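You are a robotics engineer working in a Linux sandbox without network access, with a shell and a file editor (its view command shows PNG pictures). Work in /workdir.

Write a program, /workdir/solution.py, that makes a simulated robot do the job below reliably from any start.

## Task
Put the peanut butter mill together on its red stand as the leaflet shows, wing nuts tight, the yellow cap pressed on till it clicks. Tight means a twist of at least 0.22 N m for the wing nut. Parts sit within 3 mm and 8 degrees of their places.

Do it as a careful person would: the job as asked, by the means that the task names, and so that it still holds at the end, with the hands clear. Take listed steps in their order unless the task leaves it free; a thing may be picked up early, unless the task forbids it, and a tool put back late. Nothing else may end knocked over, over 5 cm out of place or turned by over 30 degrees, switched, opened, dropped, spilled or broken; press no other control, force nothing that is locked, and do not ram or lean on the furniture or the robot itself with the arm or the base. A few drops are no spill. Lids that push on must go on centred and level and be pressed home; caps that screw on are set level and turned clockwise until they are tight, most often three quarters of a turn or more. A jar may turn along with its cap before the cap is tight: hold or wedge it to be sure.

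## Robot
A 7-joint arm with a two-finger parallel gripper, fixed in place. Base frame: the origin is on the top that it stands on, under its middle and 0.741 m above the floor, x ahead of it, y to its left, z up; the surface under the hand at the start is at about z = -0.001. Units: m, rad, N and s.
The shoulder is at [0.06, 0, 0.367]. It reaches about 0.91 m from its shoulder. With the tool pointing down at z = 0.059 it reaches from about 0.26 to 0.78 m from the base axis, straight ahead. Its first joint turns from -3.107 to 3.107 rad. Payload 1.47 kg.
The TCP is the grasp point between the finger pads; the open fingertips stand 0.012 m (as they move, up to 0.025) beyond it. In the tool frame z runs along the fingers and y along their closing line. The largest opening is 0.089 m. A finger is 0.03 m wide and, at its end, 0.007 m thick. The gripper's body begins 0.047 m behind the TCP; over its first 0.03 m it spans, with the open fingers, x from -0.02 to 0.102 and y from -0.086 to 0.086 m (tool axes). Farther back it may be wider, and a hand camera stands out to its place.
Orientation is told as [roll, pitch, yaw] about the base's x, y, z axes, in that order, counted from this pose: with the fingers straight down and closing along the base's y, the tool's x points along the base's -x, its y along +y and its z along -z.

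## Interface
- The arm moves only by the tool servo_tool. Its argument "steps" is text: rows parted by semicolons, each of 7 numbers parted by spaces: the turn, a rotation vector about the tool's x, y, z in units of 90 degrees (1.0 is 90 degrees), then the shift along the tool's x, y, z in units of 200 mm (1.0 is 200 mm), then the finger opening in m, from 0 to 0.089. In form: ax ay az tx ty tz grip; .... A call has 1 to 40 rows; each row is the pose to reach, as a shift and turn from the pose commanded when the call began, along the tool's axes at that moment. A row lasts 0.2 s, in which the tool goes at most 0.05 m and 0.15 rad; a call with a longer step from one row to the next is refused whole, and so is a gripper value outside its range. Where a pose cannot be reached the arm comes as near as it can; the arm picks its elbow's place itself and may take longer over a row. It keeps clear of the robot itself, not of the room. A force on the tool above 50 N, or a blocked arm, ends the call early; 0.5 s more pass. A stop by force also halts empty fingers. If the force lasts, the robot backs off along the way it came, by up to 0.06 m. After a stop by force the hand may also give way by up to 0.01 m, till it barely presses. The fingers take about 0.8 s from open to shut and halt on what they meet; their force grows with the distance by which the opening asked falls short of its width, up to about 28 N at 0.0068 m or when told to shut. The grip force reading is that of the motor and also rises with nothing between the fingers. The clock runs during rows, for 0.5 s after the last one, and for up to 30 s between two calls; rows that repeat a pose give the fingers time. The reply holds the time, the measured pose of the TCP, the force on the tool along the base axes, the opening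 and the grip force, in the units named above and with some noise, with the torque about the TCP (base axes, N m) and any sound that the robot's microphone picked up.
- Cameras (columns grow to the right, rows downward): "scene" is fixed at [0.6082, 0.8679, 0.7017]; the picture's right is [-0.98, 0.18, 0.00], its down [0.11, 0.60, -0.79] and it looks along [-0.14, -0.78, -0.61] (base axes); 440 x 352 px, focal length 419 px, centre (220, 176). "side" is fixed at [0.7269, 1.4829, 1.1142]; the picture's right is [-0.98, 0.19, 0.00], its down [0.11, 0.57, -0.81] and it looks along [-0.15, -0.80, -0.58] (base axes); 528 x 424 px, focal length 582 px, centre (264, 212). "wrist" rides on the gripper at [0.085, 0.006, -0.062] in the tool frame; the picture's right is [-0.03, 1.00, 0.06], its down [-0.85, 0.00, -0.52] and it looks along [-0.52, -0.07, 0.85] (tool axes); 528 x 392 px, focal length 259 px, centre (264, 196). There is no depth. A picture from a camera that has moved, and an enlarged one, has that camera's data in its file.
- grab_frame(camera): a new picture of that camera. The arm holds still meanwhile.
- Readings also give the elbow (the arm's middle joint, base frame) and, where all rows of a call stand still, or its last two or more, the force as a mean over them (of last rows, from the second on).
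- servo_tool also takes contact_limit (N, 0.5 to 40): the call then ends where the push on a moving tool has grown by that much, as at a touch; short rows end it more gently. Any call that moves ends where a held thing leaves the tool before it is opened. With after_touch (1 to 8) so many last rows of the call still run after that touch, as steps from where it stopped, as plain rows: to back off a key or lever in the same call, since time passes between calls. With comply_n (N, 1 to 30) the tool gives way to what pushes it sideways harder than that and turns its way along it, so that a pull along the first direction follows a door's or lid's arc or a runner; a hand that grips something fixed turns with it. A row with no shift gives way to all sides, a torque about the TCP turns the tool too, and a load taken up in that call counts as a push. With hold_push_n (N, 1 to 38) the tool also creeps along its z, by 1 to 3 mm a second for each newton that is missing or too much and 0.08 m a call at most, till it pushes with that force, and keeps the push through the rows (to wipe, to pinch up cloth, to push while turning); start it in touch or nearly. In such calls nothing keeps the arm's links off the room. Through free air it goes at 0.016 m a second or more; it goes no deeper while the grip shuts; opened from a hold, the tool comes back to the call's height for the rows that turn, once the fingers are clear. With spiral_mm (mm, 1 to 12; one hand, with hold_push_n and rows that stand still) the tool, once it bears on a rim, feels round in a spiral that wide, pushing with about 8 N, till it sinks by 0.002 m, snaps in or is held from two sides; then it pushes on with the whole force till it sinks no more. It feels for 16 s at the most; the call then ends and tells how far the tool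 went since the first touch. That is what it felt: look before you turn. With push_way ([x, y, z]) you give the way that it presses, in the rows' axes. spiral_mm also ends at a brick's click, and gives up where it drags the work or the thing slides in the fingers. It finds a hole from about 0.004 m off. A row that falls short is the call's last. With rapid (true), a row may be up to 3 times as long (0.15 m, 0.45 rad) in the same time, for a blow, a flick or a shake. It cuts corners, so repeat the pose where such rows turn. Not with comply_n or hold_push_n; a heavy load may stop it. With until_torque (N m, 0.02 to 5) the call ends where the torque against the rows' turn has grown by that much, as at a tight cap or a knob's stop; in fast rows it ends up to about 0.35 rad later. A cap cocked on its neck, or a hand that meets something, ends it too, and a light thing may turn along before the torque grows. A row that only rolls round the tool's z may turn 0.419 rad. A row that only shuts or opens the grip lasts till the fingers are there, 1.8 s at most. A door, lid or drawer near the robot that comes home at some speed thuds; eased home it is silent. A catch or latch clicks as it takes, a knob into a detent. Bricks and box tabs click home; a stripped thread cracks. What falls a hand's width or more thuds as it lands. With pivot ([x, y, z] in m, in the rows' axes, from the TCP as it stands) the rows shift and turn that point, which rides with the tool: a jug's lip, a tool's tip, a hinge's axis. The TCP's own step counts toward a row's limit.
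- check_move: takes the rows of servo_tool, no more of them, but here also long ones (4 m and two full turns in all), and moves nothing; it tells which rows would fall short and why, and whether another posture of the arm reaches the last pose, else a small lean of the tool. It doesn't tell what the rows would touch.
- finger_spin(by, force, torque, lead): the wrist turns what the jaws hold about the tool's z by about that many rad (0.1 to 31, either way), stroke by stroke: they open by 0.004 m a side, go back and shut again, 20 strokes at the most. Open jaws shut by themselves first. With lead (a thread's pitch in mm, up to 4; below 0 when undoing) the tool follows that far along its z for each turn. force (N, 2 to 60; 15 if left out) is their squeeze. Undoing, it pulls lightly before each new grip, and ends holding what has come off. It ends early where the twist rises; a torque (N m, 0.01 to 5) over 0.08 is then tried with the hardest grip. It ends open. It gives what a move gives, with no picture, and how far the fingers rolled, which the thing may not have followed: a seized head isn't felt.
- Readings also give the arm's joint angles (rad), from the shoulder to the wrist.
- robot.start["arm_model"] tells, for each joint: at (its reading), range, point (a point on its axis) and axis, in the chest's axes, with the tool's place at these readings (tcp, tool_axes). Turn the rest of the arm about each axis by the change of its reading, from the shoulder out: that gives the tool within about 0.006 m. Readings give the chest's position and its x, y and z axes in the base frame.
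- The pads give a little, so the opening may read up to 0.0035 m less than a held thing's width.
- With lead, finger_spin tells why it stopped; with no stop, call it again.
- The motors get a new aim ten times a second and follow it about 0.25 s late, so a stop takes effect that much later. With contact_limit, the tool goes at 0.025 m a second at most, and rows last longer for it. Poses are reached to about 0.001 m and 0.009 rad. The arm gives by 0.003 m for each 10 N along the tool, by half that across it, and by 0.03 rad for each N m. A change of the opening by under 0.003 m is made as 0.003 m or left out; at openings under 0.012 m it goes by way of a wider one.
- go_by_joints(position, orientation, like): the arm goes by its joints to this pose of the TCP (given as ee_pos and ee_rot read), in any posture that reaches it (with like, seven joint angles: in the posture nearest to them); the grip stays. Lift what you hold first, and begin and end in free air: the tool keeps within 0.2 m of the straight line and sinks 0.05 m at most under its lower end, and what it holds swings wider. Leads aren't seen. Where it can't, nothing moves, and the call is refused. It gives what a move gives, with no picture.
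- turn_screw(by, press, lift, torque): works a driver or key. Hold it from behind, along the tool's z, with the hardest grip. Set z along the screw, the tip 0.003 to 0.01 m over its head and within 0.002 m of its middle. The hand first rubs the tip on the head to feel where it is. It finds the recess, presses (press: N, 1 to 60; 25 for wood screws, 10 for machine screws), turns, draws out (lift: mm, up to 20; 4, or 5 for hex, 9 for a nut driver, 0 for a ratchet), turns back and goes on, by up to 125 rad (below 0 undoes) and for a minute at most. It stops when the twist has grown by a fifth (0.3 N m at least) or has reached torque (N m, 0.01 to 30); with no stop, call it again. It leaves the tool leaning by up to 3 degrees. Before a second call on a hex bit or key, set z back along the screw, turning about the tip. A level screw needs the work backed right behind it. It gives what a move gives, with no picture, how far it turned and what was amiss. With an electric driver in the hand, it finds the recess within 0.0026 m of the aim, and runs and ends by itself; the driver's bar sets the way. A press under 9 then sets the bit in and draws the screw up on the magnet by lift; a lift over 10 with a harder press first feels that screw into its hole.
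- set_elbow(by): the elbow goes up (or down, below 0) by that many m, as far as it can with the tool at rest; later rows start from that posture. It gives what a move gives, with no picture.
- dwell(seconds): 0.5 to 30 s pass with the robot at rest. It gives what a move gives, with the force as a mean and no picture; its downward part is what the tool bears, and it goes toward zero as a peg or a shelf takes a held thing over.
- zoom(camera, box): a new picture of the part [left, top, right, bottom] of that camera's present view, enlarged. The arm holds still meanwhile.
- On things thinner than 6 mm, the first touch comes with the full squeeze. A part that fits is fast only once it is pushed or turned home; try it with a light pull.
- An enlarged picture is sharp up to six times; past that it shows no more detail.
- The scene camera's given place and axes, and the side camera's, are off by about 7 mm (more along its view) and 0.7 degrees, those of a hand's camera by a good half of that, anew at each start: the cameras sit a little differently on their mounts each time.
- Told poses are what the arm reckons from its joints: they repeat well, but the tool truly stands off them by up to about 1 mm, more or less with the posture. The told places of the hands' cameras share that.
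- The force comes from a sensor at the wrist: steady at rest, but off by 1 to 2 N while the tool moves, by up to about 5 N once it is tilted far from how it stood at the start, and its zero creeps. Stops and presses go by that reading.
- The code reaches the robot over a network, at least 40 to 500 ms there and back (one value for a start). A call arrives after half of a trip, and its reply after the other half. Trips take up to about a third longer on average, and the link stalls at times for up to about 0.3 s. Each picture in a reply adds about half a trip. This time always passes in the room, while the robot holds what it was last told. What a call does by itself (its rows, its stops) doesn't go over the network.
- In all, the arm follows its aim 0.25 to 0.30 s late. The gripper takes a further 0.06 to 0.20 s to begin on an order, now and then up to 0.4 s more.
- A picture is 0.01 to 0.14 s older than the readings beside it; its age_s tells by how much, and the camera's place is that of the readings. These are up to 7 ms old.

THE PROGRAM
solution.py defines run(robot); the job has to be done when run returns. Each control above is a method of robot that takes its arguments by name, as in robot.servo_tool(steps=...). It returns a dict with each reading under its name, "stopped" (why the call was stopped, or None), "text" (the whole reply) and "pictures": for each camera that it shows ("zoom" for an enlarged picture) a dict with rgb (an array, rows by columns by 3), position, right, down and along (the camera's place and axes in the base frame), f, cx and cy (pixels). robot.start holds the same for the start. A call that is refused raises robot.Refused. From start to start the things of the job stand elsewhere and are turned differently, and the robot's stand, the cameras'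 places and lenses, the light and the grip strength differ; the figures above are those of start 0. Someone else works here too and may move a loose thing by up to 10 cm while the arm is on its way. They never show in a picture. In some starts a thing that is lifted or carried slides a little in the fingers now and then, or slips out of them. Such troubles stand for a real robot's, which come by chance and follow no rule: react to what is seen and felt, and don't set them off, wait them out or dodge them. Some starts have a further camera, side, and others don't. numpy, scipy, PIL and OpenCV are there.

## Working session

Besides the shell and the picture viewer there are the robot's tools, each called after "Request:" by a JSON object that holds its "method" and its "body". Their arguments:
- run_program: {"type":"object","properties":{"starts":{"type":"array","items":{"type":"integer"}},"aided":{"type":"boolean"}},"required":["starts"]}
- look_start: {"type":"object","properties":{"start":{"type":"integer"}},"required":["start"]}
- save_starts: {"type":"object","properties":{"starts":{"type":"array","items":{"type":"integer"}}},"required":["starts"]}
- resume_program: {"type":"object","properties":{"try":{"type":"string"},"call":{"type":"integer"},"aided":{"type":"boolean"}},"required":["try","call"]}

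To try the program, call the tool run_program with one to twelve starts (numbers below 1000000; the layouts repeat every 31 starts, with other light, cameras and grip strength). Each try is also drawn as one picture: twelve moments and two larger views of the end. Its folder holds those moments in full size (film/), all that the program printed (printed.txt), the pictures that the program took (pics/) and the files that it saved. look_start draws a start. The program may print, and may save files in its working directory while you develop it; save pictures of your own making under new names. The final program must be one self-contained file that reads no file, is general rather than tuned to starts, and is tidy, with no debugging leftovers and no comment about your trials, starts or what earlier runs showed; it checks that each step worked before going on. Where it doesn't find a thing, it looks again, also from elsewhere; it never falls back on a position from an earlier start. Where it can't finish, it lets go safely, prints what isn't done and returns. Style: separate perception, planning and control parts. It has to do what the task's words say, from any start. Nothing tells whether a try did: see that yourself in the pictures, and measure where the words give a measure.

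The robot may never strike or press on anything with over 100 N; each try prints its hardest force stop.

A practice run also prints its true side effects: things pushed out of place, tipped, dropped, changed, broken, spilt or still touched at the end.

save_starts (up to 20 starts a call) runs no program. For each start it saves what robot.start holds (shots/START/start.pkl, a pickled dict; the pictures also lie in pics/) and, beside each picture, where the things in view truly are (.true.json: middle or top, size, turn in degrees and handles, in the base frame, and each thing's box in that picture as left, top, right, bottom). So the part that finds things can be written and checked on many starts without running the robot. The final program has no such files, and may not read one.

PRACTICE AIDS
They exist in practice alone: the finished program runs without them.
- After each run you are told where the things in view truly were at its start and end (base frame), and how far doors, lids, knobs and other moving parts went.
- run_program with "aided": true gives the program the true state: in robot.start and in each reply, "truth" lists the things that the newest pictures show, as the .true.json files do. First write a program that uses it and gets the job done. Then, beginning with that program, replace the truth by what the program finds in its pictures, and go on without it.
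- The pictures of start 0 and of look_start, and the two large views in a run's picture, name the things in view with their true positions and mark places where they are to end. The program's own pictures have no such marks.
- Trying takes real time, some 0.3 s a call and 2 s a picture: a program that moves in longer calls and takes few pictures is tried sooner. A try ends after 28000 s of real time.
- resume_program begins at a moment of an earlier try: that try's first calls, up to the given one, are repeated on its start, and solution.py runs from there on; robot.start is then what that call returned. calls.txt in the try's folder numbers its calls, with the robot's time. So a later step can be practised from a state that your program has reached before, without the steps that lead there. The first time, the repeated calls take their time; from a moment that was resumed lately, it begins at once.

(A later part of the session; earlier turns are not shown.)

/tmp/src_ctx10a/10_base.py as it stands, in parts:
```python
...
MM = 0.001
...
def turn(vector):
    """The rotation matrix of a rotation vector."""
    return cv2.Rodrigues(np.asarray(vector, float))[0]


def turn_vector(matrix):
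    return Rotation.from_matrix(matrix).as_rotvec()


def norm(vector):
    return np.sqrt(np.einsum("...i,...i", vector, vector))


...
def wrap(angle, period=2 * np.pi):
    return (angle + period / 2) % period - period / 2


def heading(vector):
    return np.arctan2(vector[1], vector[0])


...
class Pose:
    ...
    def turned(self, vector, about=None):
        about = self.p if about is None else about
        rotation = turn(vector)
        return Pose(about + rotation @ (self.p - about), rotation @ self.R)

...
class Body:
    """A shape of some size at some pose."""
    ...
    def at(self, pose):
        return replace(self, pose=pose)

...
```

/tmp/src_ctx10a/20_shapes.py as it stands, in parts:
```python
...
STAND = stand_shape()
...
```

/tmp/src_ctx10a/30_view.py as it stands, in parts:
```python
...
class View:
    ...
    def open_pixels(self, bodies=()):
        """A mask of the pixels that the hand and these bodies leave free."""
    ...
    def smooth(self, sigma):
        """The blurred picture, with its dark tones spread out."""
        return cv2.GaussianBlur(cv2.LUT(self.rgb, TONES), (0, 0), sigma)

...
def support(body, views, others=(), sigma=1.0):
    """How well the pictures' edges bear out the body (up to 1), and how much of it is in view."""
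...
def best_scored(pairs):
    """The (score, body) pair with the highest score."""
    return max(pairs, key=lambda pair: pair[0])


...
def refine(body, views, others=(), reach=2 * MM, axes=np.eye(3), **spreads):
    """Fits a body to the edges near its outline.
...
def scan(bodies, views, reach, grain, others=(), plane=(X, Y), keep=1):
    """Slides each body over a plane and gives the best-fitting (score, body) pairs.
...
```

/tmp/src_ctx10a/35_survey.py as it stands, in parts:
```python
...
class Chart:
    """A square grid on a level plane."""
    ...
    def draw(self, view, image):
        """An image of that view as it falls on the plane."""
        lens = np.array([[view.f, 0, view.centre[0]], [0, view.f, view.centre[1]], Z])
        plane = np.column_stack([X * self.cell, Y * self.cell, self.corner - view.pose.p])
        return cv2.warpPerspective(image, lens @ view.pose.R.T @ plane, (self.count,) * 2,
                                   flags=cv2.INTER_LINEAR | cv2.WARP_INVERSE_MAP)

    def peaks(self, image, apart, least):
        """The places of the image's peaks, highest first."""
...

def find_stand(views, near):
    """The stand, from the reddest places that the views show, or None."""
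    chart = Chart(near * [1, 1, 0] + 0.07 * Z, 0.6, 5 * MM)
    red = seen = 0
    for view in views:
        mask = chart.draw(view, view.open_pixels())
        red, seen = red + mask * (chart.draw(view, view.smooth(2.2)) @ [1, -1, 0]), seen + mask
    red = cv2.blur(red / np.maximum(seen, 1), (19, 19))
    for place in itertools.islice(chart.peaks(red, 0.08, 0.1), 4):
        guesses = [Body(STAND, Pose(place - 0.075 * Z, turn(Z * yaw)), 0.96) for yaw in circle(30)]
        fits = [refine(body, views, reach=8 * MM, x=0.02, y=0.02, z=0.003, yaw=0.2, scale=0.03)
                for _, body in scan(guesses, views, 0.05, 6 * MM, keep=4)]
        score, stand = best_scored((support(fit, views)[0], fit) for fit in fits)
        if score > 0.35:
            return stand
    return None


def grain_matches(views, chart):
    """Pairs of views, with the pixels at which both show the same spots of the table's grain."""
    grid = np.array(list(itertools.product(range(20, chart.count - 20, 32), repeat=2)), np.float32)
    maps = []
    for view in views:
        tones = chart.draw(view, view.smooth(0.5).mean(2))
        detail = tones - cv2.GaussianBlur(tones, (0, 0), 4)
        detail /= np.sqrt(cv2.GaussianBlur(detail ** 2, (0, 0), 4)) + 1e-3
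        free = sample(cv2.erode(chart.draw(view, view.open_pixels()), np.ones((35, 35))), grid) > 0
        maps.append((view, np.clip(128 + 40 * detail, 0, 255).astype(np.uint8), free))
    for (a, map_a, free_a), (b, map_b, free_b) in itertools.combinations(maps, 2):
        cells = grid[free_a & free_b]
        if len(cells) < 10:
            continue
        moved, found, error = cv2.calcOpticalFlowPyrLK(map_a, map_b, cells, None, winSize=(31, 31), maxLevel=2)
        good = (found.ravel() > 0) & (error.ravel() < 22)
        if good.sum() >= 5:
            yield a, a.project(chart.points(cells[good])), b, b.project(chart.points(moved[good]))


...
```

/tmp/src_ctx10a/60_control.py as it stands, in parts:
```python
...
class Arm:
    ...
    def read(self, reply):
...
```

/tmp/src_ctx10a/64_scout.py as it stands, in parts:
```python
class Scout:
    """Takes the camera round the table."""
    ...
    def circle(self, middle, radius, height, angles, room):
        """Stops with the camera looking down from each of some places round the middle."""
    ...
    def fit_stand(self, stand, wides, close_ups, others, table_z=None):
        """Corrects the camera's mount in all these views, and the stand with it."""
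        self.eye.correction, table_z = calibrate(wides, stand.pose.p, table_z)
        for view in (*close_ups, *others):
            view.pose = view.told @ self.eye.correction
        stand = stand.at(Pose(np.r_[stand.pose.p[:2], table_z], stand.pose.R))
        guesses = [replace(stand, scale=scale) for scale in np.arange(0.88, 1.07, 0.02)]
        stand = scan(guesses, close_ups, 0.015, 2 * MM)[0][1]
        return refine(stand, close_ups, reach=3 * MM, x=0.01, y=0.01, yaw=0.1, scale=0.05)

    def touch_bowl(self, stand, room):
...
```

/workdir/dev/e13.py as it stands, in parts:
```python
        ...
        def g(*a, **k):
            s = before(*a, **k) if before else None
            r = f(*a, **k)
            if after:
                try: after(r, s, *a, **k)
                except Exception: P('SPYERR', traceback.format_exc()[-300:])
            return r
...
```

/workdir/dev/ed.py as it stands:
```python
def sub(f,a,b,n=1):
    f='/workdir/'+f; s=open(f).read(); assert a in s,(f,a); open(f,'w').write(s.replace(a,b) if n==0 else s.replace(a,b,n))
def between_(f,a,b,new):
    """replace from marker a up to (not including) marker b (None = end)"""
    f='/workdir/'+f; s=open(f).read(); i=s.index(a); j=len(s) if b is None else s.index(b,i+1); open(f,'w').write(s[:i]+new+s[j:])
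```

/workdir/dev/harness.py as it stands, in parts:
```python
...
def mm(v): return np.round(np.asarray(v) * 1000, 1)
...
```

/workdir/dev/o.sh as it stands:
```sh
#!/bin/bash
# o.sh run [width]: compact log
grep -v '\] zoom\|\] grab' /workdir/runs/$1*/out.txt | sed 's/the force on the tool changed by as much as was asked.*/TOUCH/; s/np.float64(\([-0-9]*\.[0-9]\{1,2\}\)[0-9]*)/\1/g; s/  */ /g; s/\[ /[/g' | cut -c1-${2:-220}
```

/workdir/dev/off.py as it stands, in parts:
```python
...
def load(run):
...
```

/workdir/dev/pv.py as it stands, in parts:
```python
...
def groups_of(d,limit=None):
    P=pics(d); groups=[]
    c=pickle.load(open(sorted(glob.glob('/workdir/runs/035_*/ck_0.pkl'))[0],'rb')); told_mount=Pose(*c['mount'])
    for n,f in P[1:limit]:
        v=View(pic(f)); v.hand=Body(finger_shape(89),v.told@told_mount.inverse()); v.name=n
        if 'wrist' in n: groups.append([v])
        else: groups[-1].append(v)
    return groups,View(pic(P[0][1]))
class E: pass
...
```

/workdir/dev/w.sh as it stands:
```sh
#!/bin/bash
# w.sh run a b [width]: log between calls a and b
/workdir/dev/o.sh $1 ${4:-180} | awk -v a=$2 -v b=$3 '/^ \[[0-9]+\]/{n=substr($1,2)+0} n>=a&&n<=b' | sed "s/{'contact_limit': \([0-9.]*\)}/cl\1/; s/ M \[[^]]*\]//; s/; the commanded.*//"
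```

Request:
{"method": "run_program", "body": {"starts": [206,210,209], "aided": true}}

```text
start 206: the program ran to its end; ended at 1104 s after 513 calls; force stops 0; side effects: none; picture: runs/040_start206/film.png
truly, at the start (base frame, m): brass bush middle [0.56, -0.273, 0.007], turned -79.0 degrees; white thrust ring middle [0.346, -0.091, -0.004], turned -14.0 degrees; mill spindle middle [0.664, -0.176, 0.073], turned -39.0 degrees; toothed grinding plate middle [0.833, -0.164, 0.002], turned -37.0 degrees; feed worm middle [0.621, -0.256, 0.023], turned 159.0 degrees; red upper plate middle [0.209, -0.272, 0.004], turned 168.0 degrees; black spacer middle [0.673, -0.311, 0.001], turned 13.0 degrees; blue spring middle [0.109, -0.313, 0.0], turned -17.0 degrees; black spacer middle [0.409, -0.03, 0.001], turned -85.0 degrees; blue spring middle [0.212, -0.123, 0.0], turned 156.0 degrees; steel hopper middle [0.699, -0.506, 0.02], turned 125.0 degrees; mill crank middle [0.207, -0.354, 0.02], turned -160.0 degrees; wing nut middle [0.373, -0.401, 0.0], turned -116.0 degrees; wing nut middle [0.518, -0.329, 0.0], turned -30.0 degrees; yellow end cap middle [0.403, -0.129, 0.0], turned 117.0 degrees; spindle block middle [0.664, -0.176, 0.011], turned -176.0 degrees
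truly, at the end (base frame, m): brass bush middle [0.417, -0.23, 0.049], turned -82.0 degrees; white thrust ring middle [0.417, -0.231, 0.067], turned -27.0 degrees; mill spindle middle [0.417, -0.23, 0.113], turned -58.0 degrees; toothed grinding plate middle [0.417, -0.23, 0.086], turned -58.0 degrees; feed worm middle [0.417, -0.23, 0.127], turned -178.0 degrees; red upper plate middle [0.417, -0.23, 0.098], turned -178.0 degrees; black spacer middle [0.349, -0.232, 0.077], turned -7.0 degrees; blue spring middle [0.348, -0.232, 0.102], turned 42.0 degrees; black spacer middle [0.486, -0.228, 0.077], turned 112.0 degrees; blue spring middle [0.485, -0.228, 0.102], turned 174.0 degrees; steel hopper middle [0.417, -0.23, 0.128], turned 155.0 degrees; mill crank middle [0.366, -0.232, 0.185], turned -178.0 degrees; wing nut middle [0.349, -0.232, 0.12], turned -157.0 degrees; wing nut middle [0.486, -0.228, 0.12], turned -1.0 degrees; yellow end cap middle [0.417, -0.23, 0.187], turned -16.0 degrees
[505] The mill is put together.
[505] calls 505 real 1285 cpu 74 sim 1104.0

start 210: the program ran to its end; ended at 1017 s after 600 calls; force stops 0; side effects: none; picture: runs/040_start210/film.png
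truly, at the start (base frame, m): brass bush middle [0.308, 0.175, 0.009], turned -38.0 degrees; white thrust ring middle [0.672, 0.182, -0.001], turned 77.0 degrees; mill spindle middle [0.558, 0.204, 0.075], turned 76.0 degrees; toothed grinding plate middle [0.665, 0.401, 0.005], turned 167.0 degrees; feed worm middle [0.424, 0.282, 0.026], turned 140.0 degrees; red upper plate middle [0.337, -0.05, 0.007], turned -154.0 degrees; black spacer middle [0.733, 0.196, 0.003], turned 19.0 degrees; blue spring middle [0.461, 0.344, 0.002], turned 5.0 degrees; black spacer middle [0.261, 0.113, 0.003], turned -28.0 degrees; steel hopper middle [0.826, 0.253, 0.023], turned -74.0 degrees; mill crank middle [0.362, -0.222, 0.023], turned -105.0 degrees; wing nut middle [0.342, 0.238, 0.003], turned 35.0 degrees; wing nut middle [0.535, 0.011, 0.003], turned -36.0 degrees; yellow end cap middle [0.276, -0.202, 0.002], turned 48.0 degrees; spindle block middle [0.558, 0.204, 0.014], turned -83.0 degrees
truly, at the end (base frame, m): brass bush middle [0.445, 0.094, 0.051], turned -67.0 degrees; white thrust ring middle [0.445, 0.094, 0.069], turned 48.0 degrees; mill spindle middle [0.445, 0.094, 0.114], turned 48.0 degrees; toothed grinding plate middle [0.445, 0.094, 0.087], turned -132.0 degrees; feed worm middle [0.445, 0.094, 0.128], turned 108.0 degrees; red upper plate middle [0.444, 0.094, 0.099], turned -133.0 degrees; black spacer middle [0.491, 0.143, 0.079], turned 35.0 degrees; blue spring middle [0.397, 0.045, 0.103], turned -38.0 degrees; black spacer middle [0.397, 0.044, 0.079], turned -179.0 degrees; steel hopper middle [0.445, 0.094, 0.129], turned -61.0 degrees; mill crank middle [0.411, 0.057, 0.185], turned -132.0 degrees; wing nut middle [0.491, 0.142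, 0.121], turned 115.0 degrees; wing nut middle [0.398, 0.044, 0.121], turned 133.0 degrees; yellow end cap middle [0.444, 0.094, 0.188], turned 110.0 degrees; spindle block middle [0.557, 0.204, 0.014], turned -83.0 degrees
[437] Setback: the hopper slipped out of the fingers.
[523] Setback: the hopper does not go down to its seat.
[599] The mill is put together.
[599] calls 599 real 1380 cpu 76 sim 1017.0

start 209: the program ran to its end; ended at 1405 s after 806 calls; force stops 0; side effects: none; picture: runs/040_start209/film.png
truly, at the start (base frame, m): brass bush middle [0.221, 0.654, 0.011], turned -109.0 degrees; white thrust ring middle [0.429, 0.426, 0.0], turned 107.0 degrees; mill spindle middle [0.251, 0.464, 0.077], turned 155.0 degrees; toothed grinding plate middle [0.134, 0.269, 0.006], turned -97.0 degrees; feed worm middle [0.415, 0.299, 0.028], turned 58.0 degrees; red upper plate middle [0.333, 0.089, 0.009], turned -95.0 degrees; black spacer middle [0.179, 0.167, 0.005], turned -23.0 degrees; blue spring middle [0.461, 0.512, 0.004], turned -111.0 degrees; black spacer middle [0.482, 0.235, 0.005], turned -27.0 degrees; blue spring middle [0.335, 0.546, 0.004], turned 8.0 degrees; steel hopper middle [0.53, 0.605, 0.024], turned 14.0 degrees; mill crank middle [0.451, -0.007, 0.025], turned 92.0 degrees; wing nut middle [0.418, 0.238, 0.004], turned 124.0 degrees; wing nut middle [0.191, 0.336, 0.004], turned -60.0 degrees; yellow end cap middle [0.176, 0.117, 0.004], turned 133.0 degrees; spindle block middle [0.251, 0.464, 0.016], turned -98.0 degrees
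truly, at the end (base frame, m): brass bush middle [0.306, 0.311, 0.053], turned -137.0 degrees; white thrust ring middle [0.306, 0.311, 0.071], turned 123.0 degrees; mill spindle middle [0.306, 0.311, 0.117], turned 152.0 degrees; toothed grinding plate middle [0.306, 0.311, 0.09], turned 152.0 degrees; feed worm middle [0.306, 0.311, 0.131], turned 92.0 degrees; red upper plate middle [0.306, 0.311, 0.102], turned -92.0 degrees; black spacer middle [0.308, 0.38, 0.081], turned 100.0 degrees; blue spring middle [0.308, 0.379, 0.106], turned -95.0 degrees; black spacer middle [0.304, 0.242, 0.081], turned -142.0 degrees; blue spring middle [0.304, 0.243, 0.106], turned -35.0 degrees; steel hopper middle [0.306, 0.311, 0.132], turned -104.0 degrees; mill crank middle [0.308, 0.261, 0.188], turned -88.0 degrees; wing nut middle [0.304, 0.243, 0.124], turned 61.0 degrees; wing nut middle [0.308, 0.379, 0.124], turned -93.0 degrees; yellow end cap middle [0.306, 0.311, 0.191], turned 30.0 degrees; spindle block middle [0.25, 0.464, 0.016], turned -98.0 degrees
[15] Setback: the camera cannot be taken round the stand.
[79] Setback: the brass bush is not between the fingers.
[81] Setback: the brass bush is not where it was.
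[272] Setback: the black spacer is not seen in its seat.
[356] Setback: the upper plate is not seen in its seat.
[427] Setback: the blue spring is not seen in its seat.
[478] Setback: the blue spring is not seen in its seat.
[762] Setback: the arm did not get through.
[803] The mill is put together.
[803] calls 803 real 1645 cpu 99 sim 1405.0
```

```bash
cd /workdir && dev/w.sh 040_start209 0 30 | head -30; dev/o.sh 040_start209 | grep -n "seated\|=====\|PRINT\|found\|scale" | cut -c1-170; dev/w.sh 040_start209 735 770
```

```text
 [1] go_by t2 [-8.6 517. 420.7] F [0.1 0. 0.3] w 88.9 0.1 
 [3] go_by t5 [-8.5 516.8 419.6] F [0.4 -0.2 0.2] w 88.9 0.1 
 [5] go_by t8 [-7.6 517. 420.4] F [-0.3 0.1 0.2] w 88.9 0.1 
 [7] go_by t11 [-8. 516.9 420.1] F [-0.2 0.3 0.3] w 88.9 0.0 
 [9] go_by t15 [245. 133.2 468.6] F [0. 0.2 0. ] w 88.9 0.1 
PRINT Setback: the camera cannot be taken round the stand.
 [16] go_by t22 [244.7 133.3 420.2] F [0.1 0. 0.6] w 88.9 0.1 
 [18] go_by t25 [244.8 133.3 420.1] F [0. 0.1 0.2] w 88.9 0.0 
 [20] go_by t28 [245. 133.2 419.8] F [0. -0.2 0.1] w 88.9 0.0 
 [22] go_by t31 [244.7 133.3 419.5] F [0.3 0.1 0.3] w 88.9 0.1 
 [24] go_by t34 [150.9 215.9 470.5] F [0.6 -0.3 0.5] w 88.9 0.1 
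6:PRINT Setback: the camera cannot be taken round the stand.
22:scale 0.9484972846763715 stand [306.5 310.5 -4.1] -88.05797771211485
23:===== 0 brass bush call 70
34:PRINT Setback: the brass bush is not between the fingers.
35:===== 0 brass bush call 79
38:PRINT Setback: the brass bush is not where it was.
39:===== 0 brass bush call 81
48:found [170.5 699.8 10.4] 0.0 d[-0.5 0.2 0.6] yaw -109.0 tilt 0
68:seated True [0.2 0.4 0. ] [0. 0. 0.] [0.96 0.92] d[-0.5 0.5 0.5] yaw -137.0 tilt 0
69:===== 1 white ring call 130
90:seated True [0.3 0.2 0. ] [0. 0. -0.] [0.94 1. ] d[0.5 0.5 0.2] yaw 123.0 tilt 0
91:===== 2 spindle call 149
111:seated True [0.1 -0.2 0. ] [0. 0. -0.1] [0.86 0.93] d[-0.5 0.5 0.5] yaw 153.0 tilt 0
112:===== 3 toothed plate call 167
142: REFUSED go_by_joints it found no way there; nothing moved
156:seated True [0.1 -0.3 0. ] [0. 0. 0.] [0.97 0.55] d[-0.5 0.5 0.6] yaw 152.0 tilt 0
157:===== 4 feed worm call 207
177:seated True [0.5 0.6 0. ] [0. 0. -0.4] [0.88 0.6 ] d[0.5 0.5 0.3] yaw 92.0 tilt 0
178:===== 5 black spacer call 225
209:seated True [3.3 0.2 0. ] [-0. 0. -0.] [0.91 0.81] d[2.8 -0. 0.8] yaw 100.0 tilt 0
210:===== 6 black spacer call 254
230:seated False [0. 0. 0.] [0. 0. 0.] [0.28 0.82] d[-4.9 1. 0.8] yaw -142.0 tilt 0
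231:PRINT Setback: the black spacer is not seen in its seat.
232:===== 6 black spacer call 272
241:found [304.4 242.9 80.2] 0.0 d[-0.4 0.1 0.8] yaw -142.0 tilt 0
260:seated True [-3.9 0.7 0. ] [0. 0. -0.] [0.75 0.75] d[-3.9 0. 0.8] yaw -142.0 tilt 0
261:===== 7 upper plate call 323
274: REFUSED go_by_joints it found no way there; nothing moved
275: REFUSED go_by_joints it found no way there; nothing moved
301:seated False [0. 0. 0.] [0. 0. 0.] [0.59 0.93] d[-0.5 0.6 1.2] yaw -92.0 tilt 0
302:PRINT Setback: the upper plate is not seen in its seat.
303:===== 7 upper plate call 356
312:seated True [0.3 0.4 0. ] [0. 0. -0.3] [0.63 0.91] d[-0.5 0.4 1.2] yaw -92.0 tilt 0
313:found [306.8 311. 100.8] 0.0 d[-0.8 -0. 1.2] yaw -92.0 tilt 0
314:===== 8 blue spring call 390
334:seated True [3.7 -0.1 0. ] [0. 0. -0.] [0.8 0.81] d[3.8 -0. 1.4] yaw -95.0 tilt 0
335:===== 9 blue spring call 408
356:seated False [0. 0. 0.] [0. 0. 0.] [0.34 0.84] d[-4.9 1. 1.4] yaw -22.0 tilt 0
357:PRINT Setback: the blue spring is not seen in its seat.
358:===== 9 blue spring call 427
367:found [304.2 242.5 104.6] 0.0 d[-0.2 0.5 1.4] yaw -22.0 tilt 0
386:seated False [0. 0. 0.] [0. 0. 0.] [0.35 0.84] d[-3.9 1. 1.4] yaw -21.0 tilt 0
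387:PRINT Setback: the blue spring is not seen in its seat.
388:===== 9 blue spring call 478
397:found [304.9 243.5 106.6] 0.0 d[0.1 -0.5 -0.6] yaw -21.0 tilt 0
415:seated True [-4.1 1. 0. ] [0. 0. -0.] [0.76 0.6 ] d[-3.9 1. 1.4] yaw -35.0 tilt 0
416:===== 10 wing nut call 528
442:seated True [4.3 -0.2 0. ] [-0. -0. 0.6] [0.89 1. ] d[3.8 -0. 1.4] yaw 92.0 tilt 0
446:seated True [-0.6 -0. 0. ] [0. 0. -0.2] [0.88 0.98] d[-0.5 0.1 1.4] yaw 92.0 tilt 0
515:===== 11 wing nut call 624
539:seated True [-4.4 0.7 0. ] [-0. -0. 2.6] [0.85 0.99] d[-4.9 1. 1.4] yaw -116.0 tilt 0
543:seated True [0.2 -0.6 0. ] [0. 0. -0.3] [0.92 0.99] d[-0.5 0.3 1.4] yaw -116.0 tilt 0
611:===== 12 hopper call 717
631:seated True [-0.2 0.3 0. ] [0. 0. 0.] [0.94 0.96] d[-0.5 0.5 1.6] yaw -104.0 tilt 0
632:===== 13 crank call 735
651:seated True [0.7 -0.8 0. ] [2. 0.1 0.3] [0.81 0.95] d[0.8 -1.6 -2.5] yaw -88.0 tilt 4
652:===== 14 yellow cap call 752
664:PRINT Setback: the arm did not get through.
677:===== 14 yellow cap call 774
695:seated True [0.5 -0. 0. ] [-0. 0. -0.] [0.94 1. ] d[-0.2 0.5 -0. ] yaw 30.0 tilt 1
709:PRINT The mill is put together.
710:PRINT calls 803 real 1645 cpu 99 sim 1405.0
 [736] dwell t1283 {'seconds': 0.5} [292.9 353.8 340. ] F [0.8 0.6 -0.1] w 12.0 0.0 
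 [737] servo t1285 [292.9 353.8 340. ] F [0.4 0.5 -0.1] w 29.9 0.0 
 [738] go_by t1288 [451.7 -20.3 93.1] F [0.6 1. -0.1] w 29.9 0.1 
refit True [-0.7 0.7 0. ] [0. 0. -0.] [0.83 1. ] d[0. 0.1 0.7] yaw 92.0 tilt 0
take [l0.00 y-85 c0.3 > l0.00 y43 c0.0 =0.8] w14.6
 [740] servo t1289 [452.4 -19.6 48.3] F [0.4 0.6 0. ] w 29.9 0.0 
 [741] servo t1291 cl5 [451.5 -19.6 22.8] F [0.8 0.1 -0.3] w 29.9 0.1 
 [742] servo t1293 [451.4 -19.6 22.8] F [0.9 0.4 0.2] w 13.3 22.9 
 [743] servo t1294 [450.8 -19.5 92.8] F [0.6 0.5 -0.9] w 13.3 22.8 
 [744] go_by t1298 [307.3 274.7 296.5] F [0.6 0.4 -0.9] w 13.3 22.9 
 [745] servo t1300 [307.7 274.6 235.6] F [0.2 0.5 -0.8] w 13.3 23.3 
inhand True [0.3 0.1 0. ] [-0. 0. -0.1] [0.76 0.76] d[-0.2 0.2 0.9] yaw -88.0 tilt 0
host [0. 0. 0.] [0.74 0.13]
 [748] servo t1302 [307.4 274.3 224.6] F [0.7 0.4 -0.6] w 13.3 22.8 
 [749] servo t1309 cl5 [308.1 275.1 188.5] F [0.6 0.4 0.6] w 13.3 23.3 stopped in row 32: TOUCH
gap -0.3 [0.3 0.8] d[0.3 -0.3 1. ] yaw -88.0 tilt 0
 [750] servo t1311 [308. 274.9 188.5] F [0.6 0.6 0.1] w 20.8 0.1 
 [751] servo t1313 [307.3 274.1 296. ] F [0.8 0.4 -0.2] w 20.8 0.1 
seated True [0.7 -0.8 0. ] [2. 0.1 0.3] [0.81 0.95] d[0.8 -1.6 -2.5] yaw -88.0 tilt 4
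===== 14 yellow cap call 752
 [753] dwell t1314 {'seconds': 0.5} [307.4 274.2 295.6] F [0.5 0.4 0.1] w 20.8 0.1 
 [754] servo t1317 [307.3 274.2 295.6] F [0.6 0.5 0.2] w 37.7 0.0 
 [755] go_by t1318 [337.7 222. 355.2] F [0.4 0.4 0.4] w 37.7 0.0 
 [756] go_by t1321 [261.5 101.7 191.7] F [0.7 0.3 0.3] w 37.7 0.0 
 [757] go_by t1322 [200.6 102. 132.1] F [0.8 0.4 -0.3] w 37.7 0.1 
refit True [0.1 0.7 0. ] [0. 0. 0.] [0.94 1. ] d[-0.1 -0.5 0.5] yaw 133.0 tilt 0
take [l0.40 y103 c0.9 > l0.40 y-4 c0.2 =2.1] w22.9
 [759] servo t1324 [181.5 114.6 61.8] F [0.7 0.4 0.1] w 37.7 0.0 
 [760] servo t1326 cl5 [174.8 118.6 29. ] F [1.1 0.5 0.3] w 37.7 0.0 
 [761] servo t1328 [174.7 118.4 29. ] F [0.9 -0.1 3.7] w 21.6 22.7 
 [762] servo t1329 [175.6 117.5 43.9] F [0.8 0.3 0.2] w 21.6 22.8 stopped in row 3: the arm was blocked (arm near the robot's body)
PRINT Setback: the arm did not get through.
 [763] servo t1332 cl20 [175.6 116.8 68.3] F [0.4 0.2 0.1] w 21.6 23.1 stopped in row 4: the arm was blocked (arm near the robot's body); the c
 [764] go_by t1334 [205.7 65.1 128.6] F [0.9 0.4 0.1] w 21.6 23.1 
 [765] go_by t1336 [339.8 170.9 299. ] F [0.4 0.4 -0.1] w 21.6 22.7 
 [766] go_by t1339 [356.3 298.2 469.9] F [0.3 0.4 0.4] w 21.6 23.0 
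 [767] go_by t1341 [81.1 462.2 104.1] F [0.4 0.5 0.4] w 21.6 23.1 
 [768] servo t1343 [81.4 462.7 44.7] F [0.3 0.1 0.6] w 21.6 22.3 
inhand True [0.1 0.8 0. ] [-0. -0. 0.] [0.84 0.98] d[-0.1 0.2 0.8] yaw 70.0 tilt 0
 [770] servo t1345 [81.4 462.7 44.8] F [0.1 0.3 0.4] w 21.6 23.1 
```

```bash
cd /workdir && cat > dev/t46.py <<'EOF'
exec(open('/workdir/dev/pv.py').read())
groups,v0=groups_of('runs/040_start209',60)
print([len(g) for g in groups])
pan1=[g[0] for g in groups[:4]]; pan2=[g[0] for g in groups[5:9]]; ring=groups[9:15]
true=Body(STAND,Pose(np.array([.3063,.3108,-.0041]),turn(Z*np.radians(-91.7))),.948)
ims=[]
for pan in (pan1,pan2):
    s=find_stand(pan,np.mean([v.pose.p for v in pan],0)); print(mm(s.pose.p),np.degrees(s.pose.yaw),s.scale,support(s,pan))
    t=refine(true,pan,reach=8*MM,x=0.02, y=0.02, z=0.003, yaw=0.2, scale=0.03); print(' true',mm(t.pose.p),np.degrees(t.pose.yaw),t.scale,support(t,pan))
    ims.append(np.hstack([draw([s],v,3,size=400,pad=60) for v in pan]))
wides=[g[0] for g in ring]; close=[g[5] for g in ring]
sc=Scout(None,E()); s2=sc.fit_stand(s,pan2+wides,close,[]); print(mm(s2.pose.p),np.degrees(s2.pose.yaw),s2.scale,support(s2,close))
s2=sc.fit_stand(s2,pan2+wides,close,[],-.0041); print(mm(s2.pose.p),np.degrees(s2.pose.yaw),s2.scale,support(s2,close))
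t=sc.fit_stand(true,pan2+wides,close,[],-.0041); print(mm(t.pose.p),np.degrees(t.pose.yaw),t.scale,support(t,close))
ims.append(np.hstack([draw([s2],v,1,size=400,pad=10) for v in close[:4]]))
cv2.imwrite('/tmp/a.png',np.vstack(ims))
EOF
python dev/t46.py
```

```text
[1, 1, 1, 1, 6, 1, 1, 1, 1, 6, 6, 6, 6, 6, 8, 5, 2]
[301.9 313.4   9.7] 88.23959560522911 0.9360455304071456 (np.float64(0.5897882196153914), np.float64(0.5211226309752952))
 true [292.4 320.3  17.8] -91.85643790689927 0.9313212260980019 (np.float64(0.714716431988147), np.float64(0.5498524733193101))
[306.  304.3  11.1] -86.26047293367478 0.9327884306023874 (np.float64(0.5793330417653153), np.float64(0.7825380491372168))
 true [305.2 303.2  15.3] -91.4346680488655 0.912040474904065 (np.float64(0.6426394414238191), np.float64(0.7825602201730398))
[306.5 310.6  -4.4] -87.07818273041221 0.9482381465770413 (np.float64(0.6186279826023501), np.float64(0.9187395664606229))
[306.5 310.6  -4.7] -87.99450360259235 0.9485742220693215 (np.float64(0.6413003169215984), np.float64(0.9194095304027712))
[306.5 310.6  -4.7] -91.54016991092706 0.9487782833780565 (np.float64(0.7860956427231722), np.float64(0.9160512476315873))
```

View /tmp/a.png

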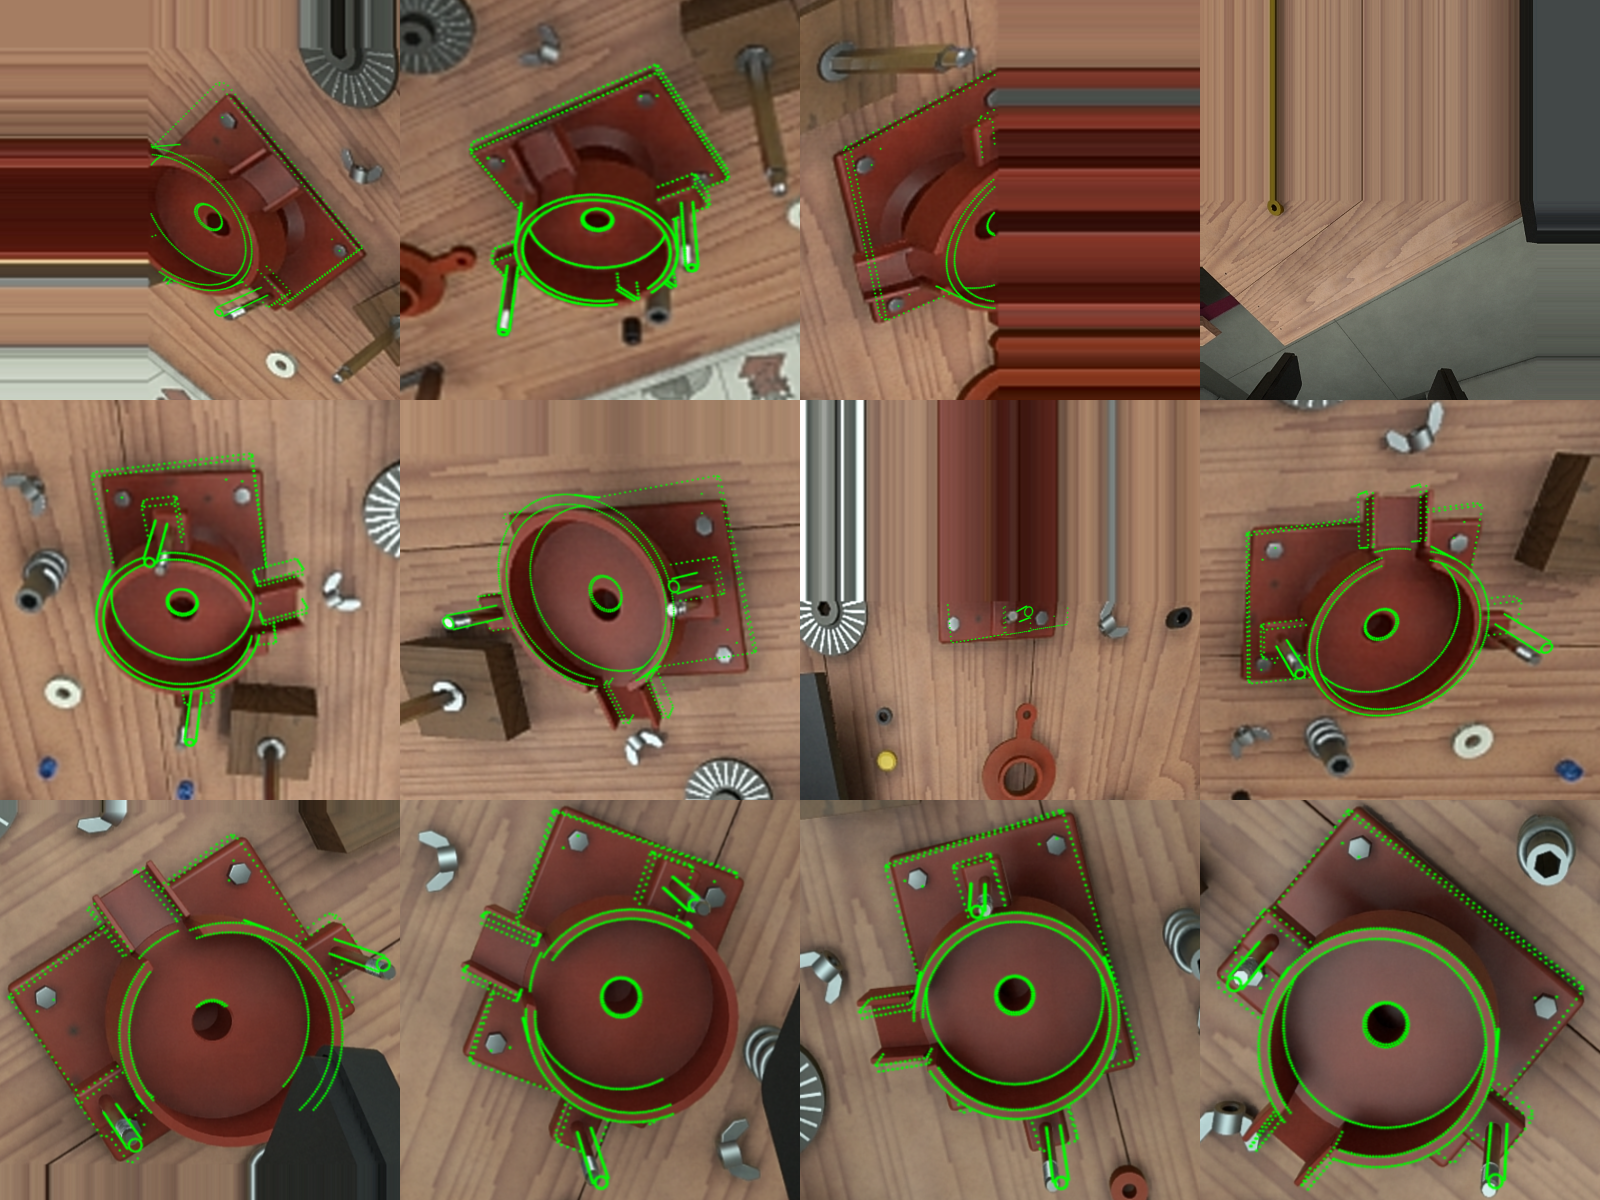

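```bash
cd /workdir && python - <<'EOF'
exec(open('dev/ed.py').read())
sub('src/35_survey.py','''def find_stand(views, near):
''','''def square_stand(stand, views, grain, **spreads):
    """The support and the body of a stand that may be a little askew, or the other way round."""
    fits = []
    for half_turn in (0, np.pi):
        guesses = [stand.at(stand.pose.turned(Z * (half_turn + yaw))) for yaw in np.linspace(-0.18, 0.18, 13)]
        fits += [refine(guess, views, reach=1.5 * grain, x=0.02, y=0.02, yaw=0.1, scale=0.05, **spreads)
                 for _, guess in scan(guesses, views, 3 * grain, grain)]
    return best_scored((support(fit, views)[0], fit) for fit in fits)


def find_stand(views, near):
''')
sub('src/35_survey.py','''        score, stand = best_scored((support(fit, views)[0], fit) for fit in fits)
        if score > 0.35:
''','''        rough = max(fits, key=lambda fit: support(fit, views)[0])
        score, stand = square_stand(rough, views, 4 * MM, z=0.01)
        if score > 0.35:
''')
sub('src/64_scout.py','''        stand = scan(guesses, close_ups, 0.015, 2 * MM)[0][1]
        return refine(stand, close_ups, reach=3 * MM, x=0.01, y=0.01, yaw=0.1, scale=0.05)
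''','''        return square_stand(scan(guesses, close_ups, 0.03, 2 * MM)[0][1], close_ups, 2 * MM)[1]
''')
EOF
cat > dev/t47.py <<'EOF'
exec(open('/workdir/dev/pv.py').read())
for d in sys.argv[1:]:
    groups,v0=groups_of(d,60)
    idx=[i for i,g in enumerate(groups) if len(g)==1]
    pans=[[groups[i][0] for i in idx[:4]]]
    if '040_start209' in d: pans.append([groups[i][0] for i in idx[4:8]]); groups=groups[5:]
    ring=[]; 
    for g in groups[4:10]:
        if len(g)>=6: ring.append(g[:6])
        if len(g)!=6: break
    wides=[g[0] for g in ring]; close=[g[5] for g in ring]
    for pan in pans:
        for v in pan+wides+close: v.pose=v.told
        t0=time.time(); s=find_stand(pan,np.mean([v.pose.p for v in pan],0)); s0=support(s,pan)[0]
        fl=refine(s.at(s.pose.turned(Z*np.pi)),pan,reach=6*MM,x=.02,y=.02,yaw=.1,scale=.05,z=.01); s1=support(fl,pan)[0]; t1=time.time()
        sc=Scout(None,E()); f=sc.fit_stand(s,pan+wides,close,[]); t2=time.time()
        c=sc.eye.correction
        print(d[5:],'pan d',np.round(mm(s.pose.p-f.pose.p)).astype(int),'%.1f s %.2f flip %.2f'%(np.degrees(wrap(s.pose.yaw-f.pose.yaw)),s0,s1),'| %.2f'%support(f,close)[0],'corr %.0f %.1f'%(norm(c.p)/MM,np.degrees(norm(turn_vector(c.R)))),'t %.0f %.0f'%(t1-t0,t2-t1),flush=True)
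EOF
L=$(for d in runs/0{2,3,4}*; do n=$(ls $d/pics 2>/dev/null| wc -l); [ $n -gt 150 ] && echo $d; done); echo $L | OMP_NUM_THREADS=1 xargs -n 31 -P 2 python dev/t47.py | sort > /tmp/t47.txt; sort -k1,1 /tmp/t47.txt | sed 's/  */ /g'
```

```text
025_start51 pan d [ 3 11 20] -0.1 s 0.79 flip 0.73 | 0.83 corr 6 0.5 t 2 2
025_start53 pan d [ 0 5 -2] 1.1 s 0.74 flip 0.68 | 0.80 corr 7 0.4 t 2 3
025_start62 pan d [-1 -2 10] 0.3 s 0.79 flip 0.71 | 0.81 corr 3 0.1 t 2 3
025_start67 pan d [ 3 -9 9] -0.6 s 0.66 flip 0.60 | 0.75 corr 2 0.5 t 2 3
025_start79 pan d [ 0 0 -2] -0.4 s 0.76 flip 0.69 | 0.73 corr 3 0.2 t 2 3
025_start92 pan d [ 0 -13 28] 0.3 s 0.78 flip 0.68 | 0.83 corr 6 0.4 t 2 3
028_start62 pan d [-1 -3 11] 0.1 s 0.80 flip 0.71 | 0.82 corr 3 0.2 t 2 3
028_start63 pan d [ 2 -8 -20] -2.3 s 0.56 flip 0.53 | 0.83 corr 7 0.5 t 2 3
028_start65 pan d [ 4 -19 -26] -1.3 s 0.75 flip 0.70 | 0.81 corr 6 0.5 t 2 3
028_start66 pan d [-7 8 26] -0.0 s 0.73 flip 0.69 | 0.80 corr 7 0.3 t 2 3
028_start67 pan d [ 3 -9 9] -0.4 s 0.66 flip 0.60 | 0.73 corr 2 0.5 t 2 3
028_start92 pan d [ 0 -12 26] 0.4 s 0.77 flip 0.68 | 0.83 corr 6 0.4 t 2 3
030_start64 pan d [ 1 3 -5] 0.2 s 0.76 flip 0.67 | 0.81 corr 4 0.3 t 2 3
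030_start68 pan d [ 1 -10 25] 2.3 s 0.55 flip 0.49 | 0.84 corr 7 1.0 t 3 3
030_start69 pan d [ 6 -6 -17] 3.3 s 0.55 flip 0.50 | 0.80 corr 6 0.5 t 2 3
030_start70 pan d [5 3 6] -0.0 s 0.50 flip 0.46 | 0.79 corr 5 0.7 t 2 3
030_start71 pan d [ 0 -2 -20] 1.5 s 0.60 flip 0.55 | 0.77 corr 7 0.5 t 2 3
030_start72 pan d [1 0 0] -0.3 s 0.80 flip 0.76 | 0.83 corr 6 0.4 t 2 3
031_start73 pan d [ 4 -5 0] -0.2 s 0.77 flip 0.75 | 0.80 corr 7 0.2 t 2 3
031_start74 pan d [ 0 7 13] -0.2 s 0.72 flip 0.63 | 0.77 corr 1 0.6 t 2 3
032_start75 pan d [-1 2 0] -1.0 s 0.74 flip 0.68 | 0.82 corr 4 0.4 t 2 3
032_start76 pan d [ 2 -1 11] -0.3 s 0.70 flip 0.63 | 0.78 corr 6 0.7 t 2 3
032_start77 pan d [ 0 0 -2] 0.5 s 0.76 flip 0.69 | 0.75 corr 4 0.4 t 2 3
032_start78 pan d [ 3 -2 -9] -1.1 s 0.65 flip 0.57 | 0.85 corr 5 0.5 t 2 3
032_start80 pan d [1 0 1] -0.4 s 0.81 flip 0.71 | 0.82 corr 3 0.5 t 2 3
032_start81 pan d [-8 2 2] -0.4 s 0.52 flip 0.46 | 0.86 corr 6 0.5 t 2 3
033_start82 pan d [ 2 16 23] -0.1 s 0.77 flip 0.71 | 0.81 corr 5 0.2 t 2 3
033_start83 pan d [ 13 -15 -17] -1.1 s 0.80 flip 0.78 | 0.85 corr 9 0.4 t 2 3
033_start84 pan d [ -4 2 -18] -0.3 s 0.48 flip 0.43 | 0.82 corr 8 0.5 t 2 3
033_start85 pan d [-12 7 26] 0.3 s 0.76 flip 0.70 | 0.82 corr 5 0.3 t 2 3
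034_start86 pan d [ 1 -3 -5] 0.1 s 0.75 flip 0.67 | 0.78 corr 3 0.2 t 2 3
034_start87 pan d [-1 2 13] 0.2 s 0.75 flip 0.68 | 0.80 corr 5 0.2 t 5 3
034_start88 pan d [-4 -6 31] -0.2 s 0.78 flip 0.69 | 0.81 corr 7 0.3 t 2 3
034_start89 pan d [-6 2 8] -0.6 s 0.78 flip 0.75 | 0.80 corr 5 0.7 t 2 3
034_start90 pan d [1 1 1] -1.2 s 0.69 flip 0.62 | 0.81 corr 3 0.5 t 4 3
034_start91 pan d [-6 -1 3] 0.3 s 0.68 flip 0.63 | 0.75 corr 2 0.8 t 2 3
035_start108 pan d [-1 -8 3] -0.5 s 0.76 flip 0.69 | 0.85 corr 6 0.2 t 2 3
035_start113 pan d [ 7 7 -13] 0.3 s 0.72 flip 0.65 | 0.82 corr 7 0.4 t 2 2
035_start114 pan d [ 2 5 -4] 0.1 s 0.76 flip 0.69 | 0.77 corr 5 0.3 t 2 3
035_start115 pan d [ 1 4 -4] -0.1 s 0.81 flip 0.72 | 0.81 corr 3 0.2 t 2 3
035_start116 pan d [ 15 -18 -36] -0.4 s 0.74 flip 0.66 | 0.77 corr 10 0.6 t 2 3
035_start118 pan d [ 1 7 15] 0.1 s 0.79 flip 0.70 | 0.82 corr 3 0.3 t 2 3
037_start102 pan d [ 0 4 15] -0.4 s 0.72 flip 0.64 | 0.82 corr 7 0.3 t 2 3
037_start106 pan d [-6 -3 6] 0.6 s 0.70 flip 0.61 | 0.78 corr 4 0.4 t 2 3
037_start112 pan d [-4 -3 27] -0.7 s 0.62 flip 0.69 | 0.84 corr 11 0.5 t 2 3
037_start149 pan d [-10 -8 26] -0.1 s 0.77 flip 0.69 | 0.84 corr 6 0.2 t 2 3
038_start200 pan d [ 0 -4 6] -0.4 s 0.68 flip 0.58 | 0.81 corr 3 0.3 t 2 3
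038_start201 pan d [ 0 -5 18] 0.2 s 0.75 flip 0.68 | 0.81 corr 5 0.3 t 2 3
038_start202 pan d [-2 2 12] -0.4 s 0.78 flip 0.70 | 0.85 corr 4 0.3 t 2 3
038_start203 pan d [ 2 -6 -7] -0.5 s 0.83 flip 0.80 | 0.85 corr 2 0.5 t 2 3
038_start204 pan d [ 1 -1 2] -0.1 s 0.73 flip 0.66 | 0.73 corr 5 0.3 t 2 3
038_start205 pan d [-3 -2 15] 0.3 s 0.74 flip 0.67 | 0.85 corr 6 0.2 t 2 3
039_start206 pan d [ 2 5 31] 0.0 s 0.74 flip 0.67 | 0.81 corr 4 0.3 t 2 2
039_start207 pan d [-1 -2 4] 0.5 s 0.67 flip 0.58 | 0.82 corr 6 0.4 t 2 3
039_start208 pan d [-4 6 20] 1.8 s 0.69 flip 0.66 | 0.77 corr 4 0.5 t 2 3
039_start209 pan d [-20 14 33] 0.4 s 0.77 flip 0.73 | 0.79 corr 6 0.7 t 2 3
039_start210 pan d [ 0 -1 -12] -0.0 s 0.77 flip 0.69 | 0.83 corr 6 0.5 t 2 3
039_start211 pan d [ 5 1 -7] -0.2 s 0.77 flip 0.68 | 0.80 corr 4 0.4 t 2 3
040_start206 pan d [ 2 5 30] 0.1 s 0.74 flip 0.67 | 0.81 corr 4 0.3 t 2 2
040_start209 pan d [ -1 -10 24] -0.1 s 0.65 flip 0.64 | 0.79 corr 6 0.7 t 2 3
040_start209 pan d [-9 6 20] 0.3 s 0.64 flip 0.67 | 0.78 corr 6 0.7 t 2 3
040_start210 pan d [ 0 -1 -11] 0.1 s 0.76 flip 0.68 | 0.83 corr 7 0.5 t 2 3
```

```bash
cd /workdir && python - <<'EOF'
exec(open('dev/ed.py').read())
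between_('src/35_survey.py','def square_stand','def grain_matches','''def square_stand(stand, views, grain, **spreads):
    """Fits a stand that may be a little askew."""
    guesses = [stand.at(stand.pose.turned(Z * yaw)) for yaw in np.linspace(-0.18, 0.18, 13)]
    guess = scan(guesses, views, 3 * grain, grain)[0][1]
    return refine(guess, views, reach=1.5 * grain, x=0.02, y=0.02, yaw=0.1, scale=0.05, **spreads)


def find_stand(views, near):
    """The stand, with its back away from the robot, from the reddest places that the views show; or None."""
    chart = Chart(near * [1, 1, 0] + 0.07 * Z, 0.6, 5 * MM)
    red = seen = 0
    for view in views:
        mask = chart.draw(view, view.open_pixels())
        red, seen = red + mask * (chart.draw(view, view.smooth(2.2)) @ [1, -1, 0]), seen + mask
    red = cv2.blur(red / np.maximum(seen, 1), (19, 19))
    for place in itertools.islice(chart.peaks(red, 0.08, 0.1), 4):
        guesses = [Body(STAND, Pose(place - 0.075 * Z, turn(Z * (heading(place) - yaw))), 0.96)
                   for yaw in circle(24, np.pi)]
        fits = [refine(body, views, reach=8 * MM, x=0.02, y=0.02, z=0.003, yaw=0.2, scale=0.03)
                for _, body in scan(guesses, views, 0.05, 6 * MM, keep=4)]
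        stand = square_stand(max(fits, key=lambda fit: support(fit, views)[0]), views, 4 * MM, z=0.003)
        if support(stand, views)[0] > 0.35:
            return stand
    return None


''')
sub('src/64_scout.py','close_ups, 2 * MM)[1]\n','close_ups, 2 * MM)\n')
EOF
sed -n 30,62p src/35_survey.py | grep -n "^def"
python - <<'EOF'
exec(open('/workdir/dev/off.py').read())
seen={}
for f in sorted(glob.glob('/workdir/runs/*/ck_0.pkl')):
    c=pickle.load(open(f,'rb')); k=int(f.split('start')[1].split('/')[0].split('_')[0])%31
    p=Pose(*c['stand'][:2]); seen[k]=round(np.degrees(wrap(heading(p.p)-p.yaw)))
print(len(seen),sorted(seen.values()))
S=pickle.load(open('/workdir/dev/stands.pkl','rb')); print(type(S),len(S)); print(list(S.items())[0] if isinstance(S,dict) else S[0])
EOF
```

```text
4:def square_stand(stand, views, grain, **spreads):
11:def find_stand(views, near):
30:def grain_matches(views, chart):
31 [-25, -6, 25, 133, 134, 136, 139, 141, 141, 141, 142, 142, 143, 143, 143, 145, 145, 146, 146, 146, 146, 147, 148, 149, 149, 151, 151, 155, 156, 161, 161]
<class 'dict'> 31
(0, (array([ 0.49,  0.04, -0.  ]), np.float64(-2.455898878004829)))
```

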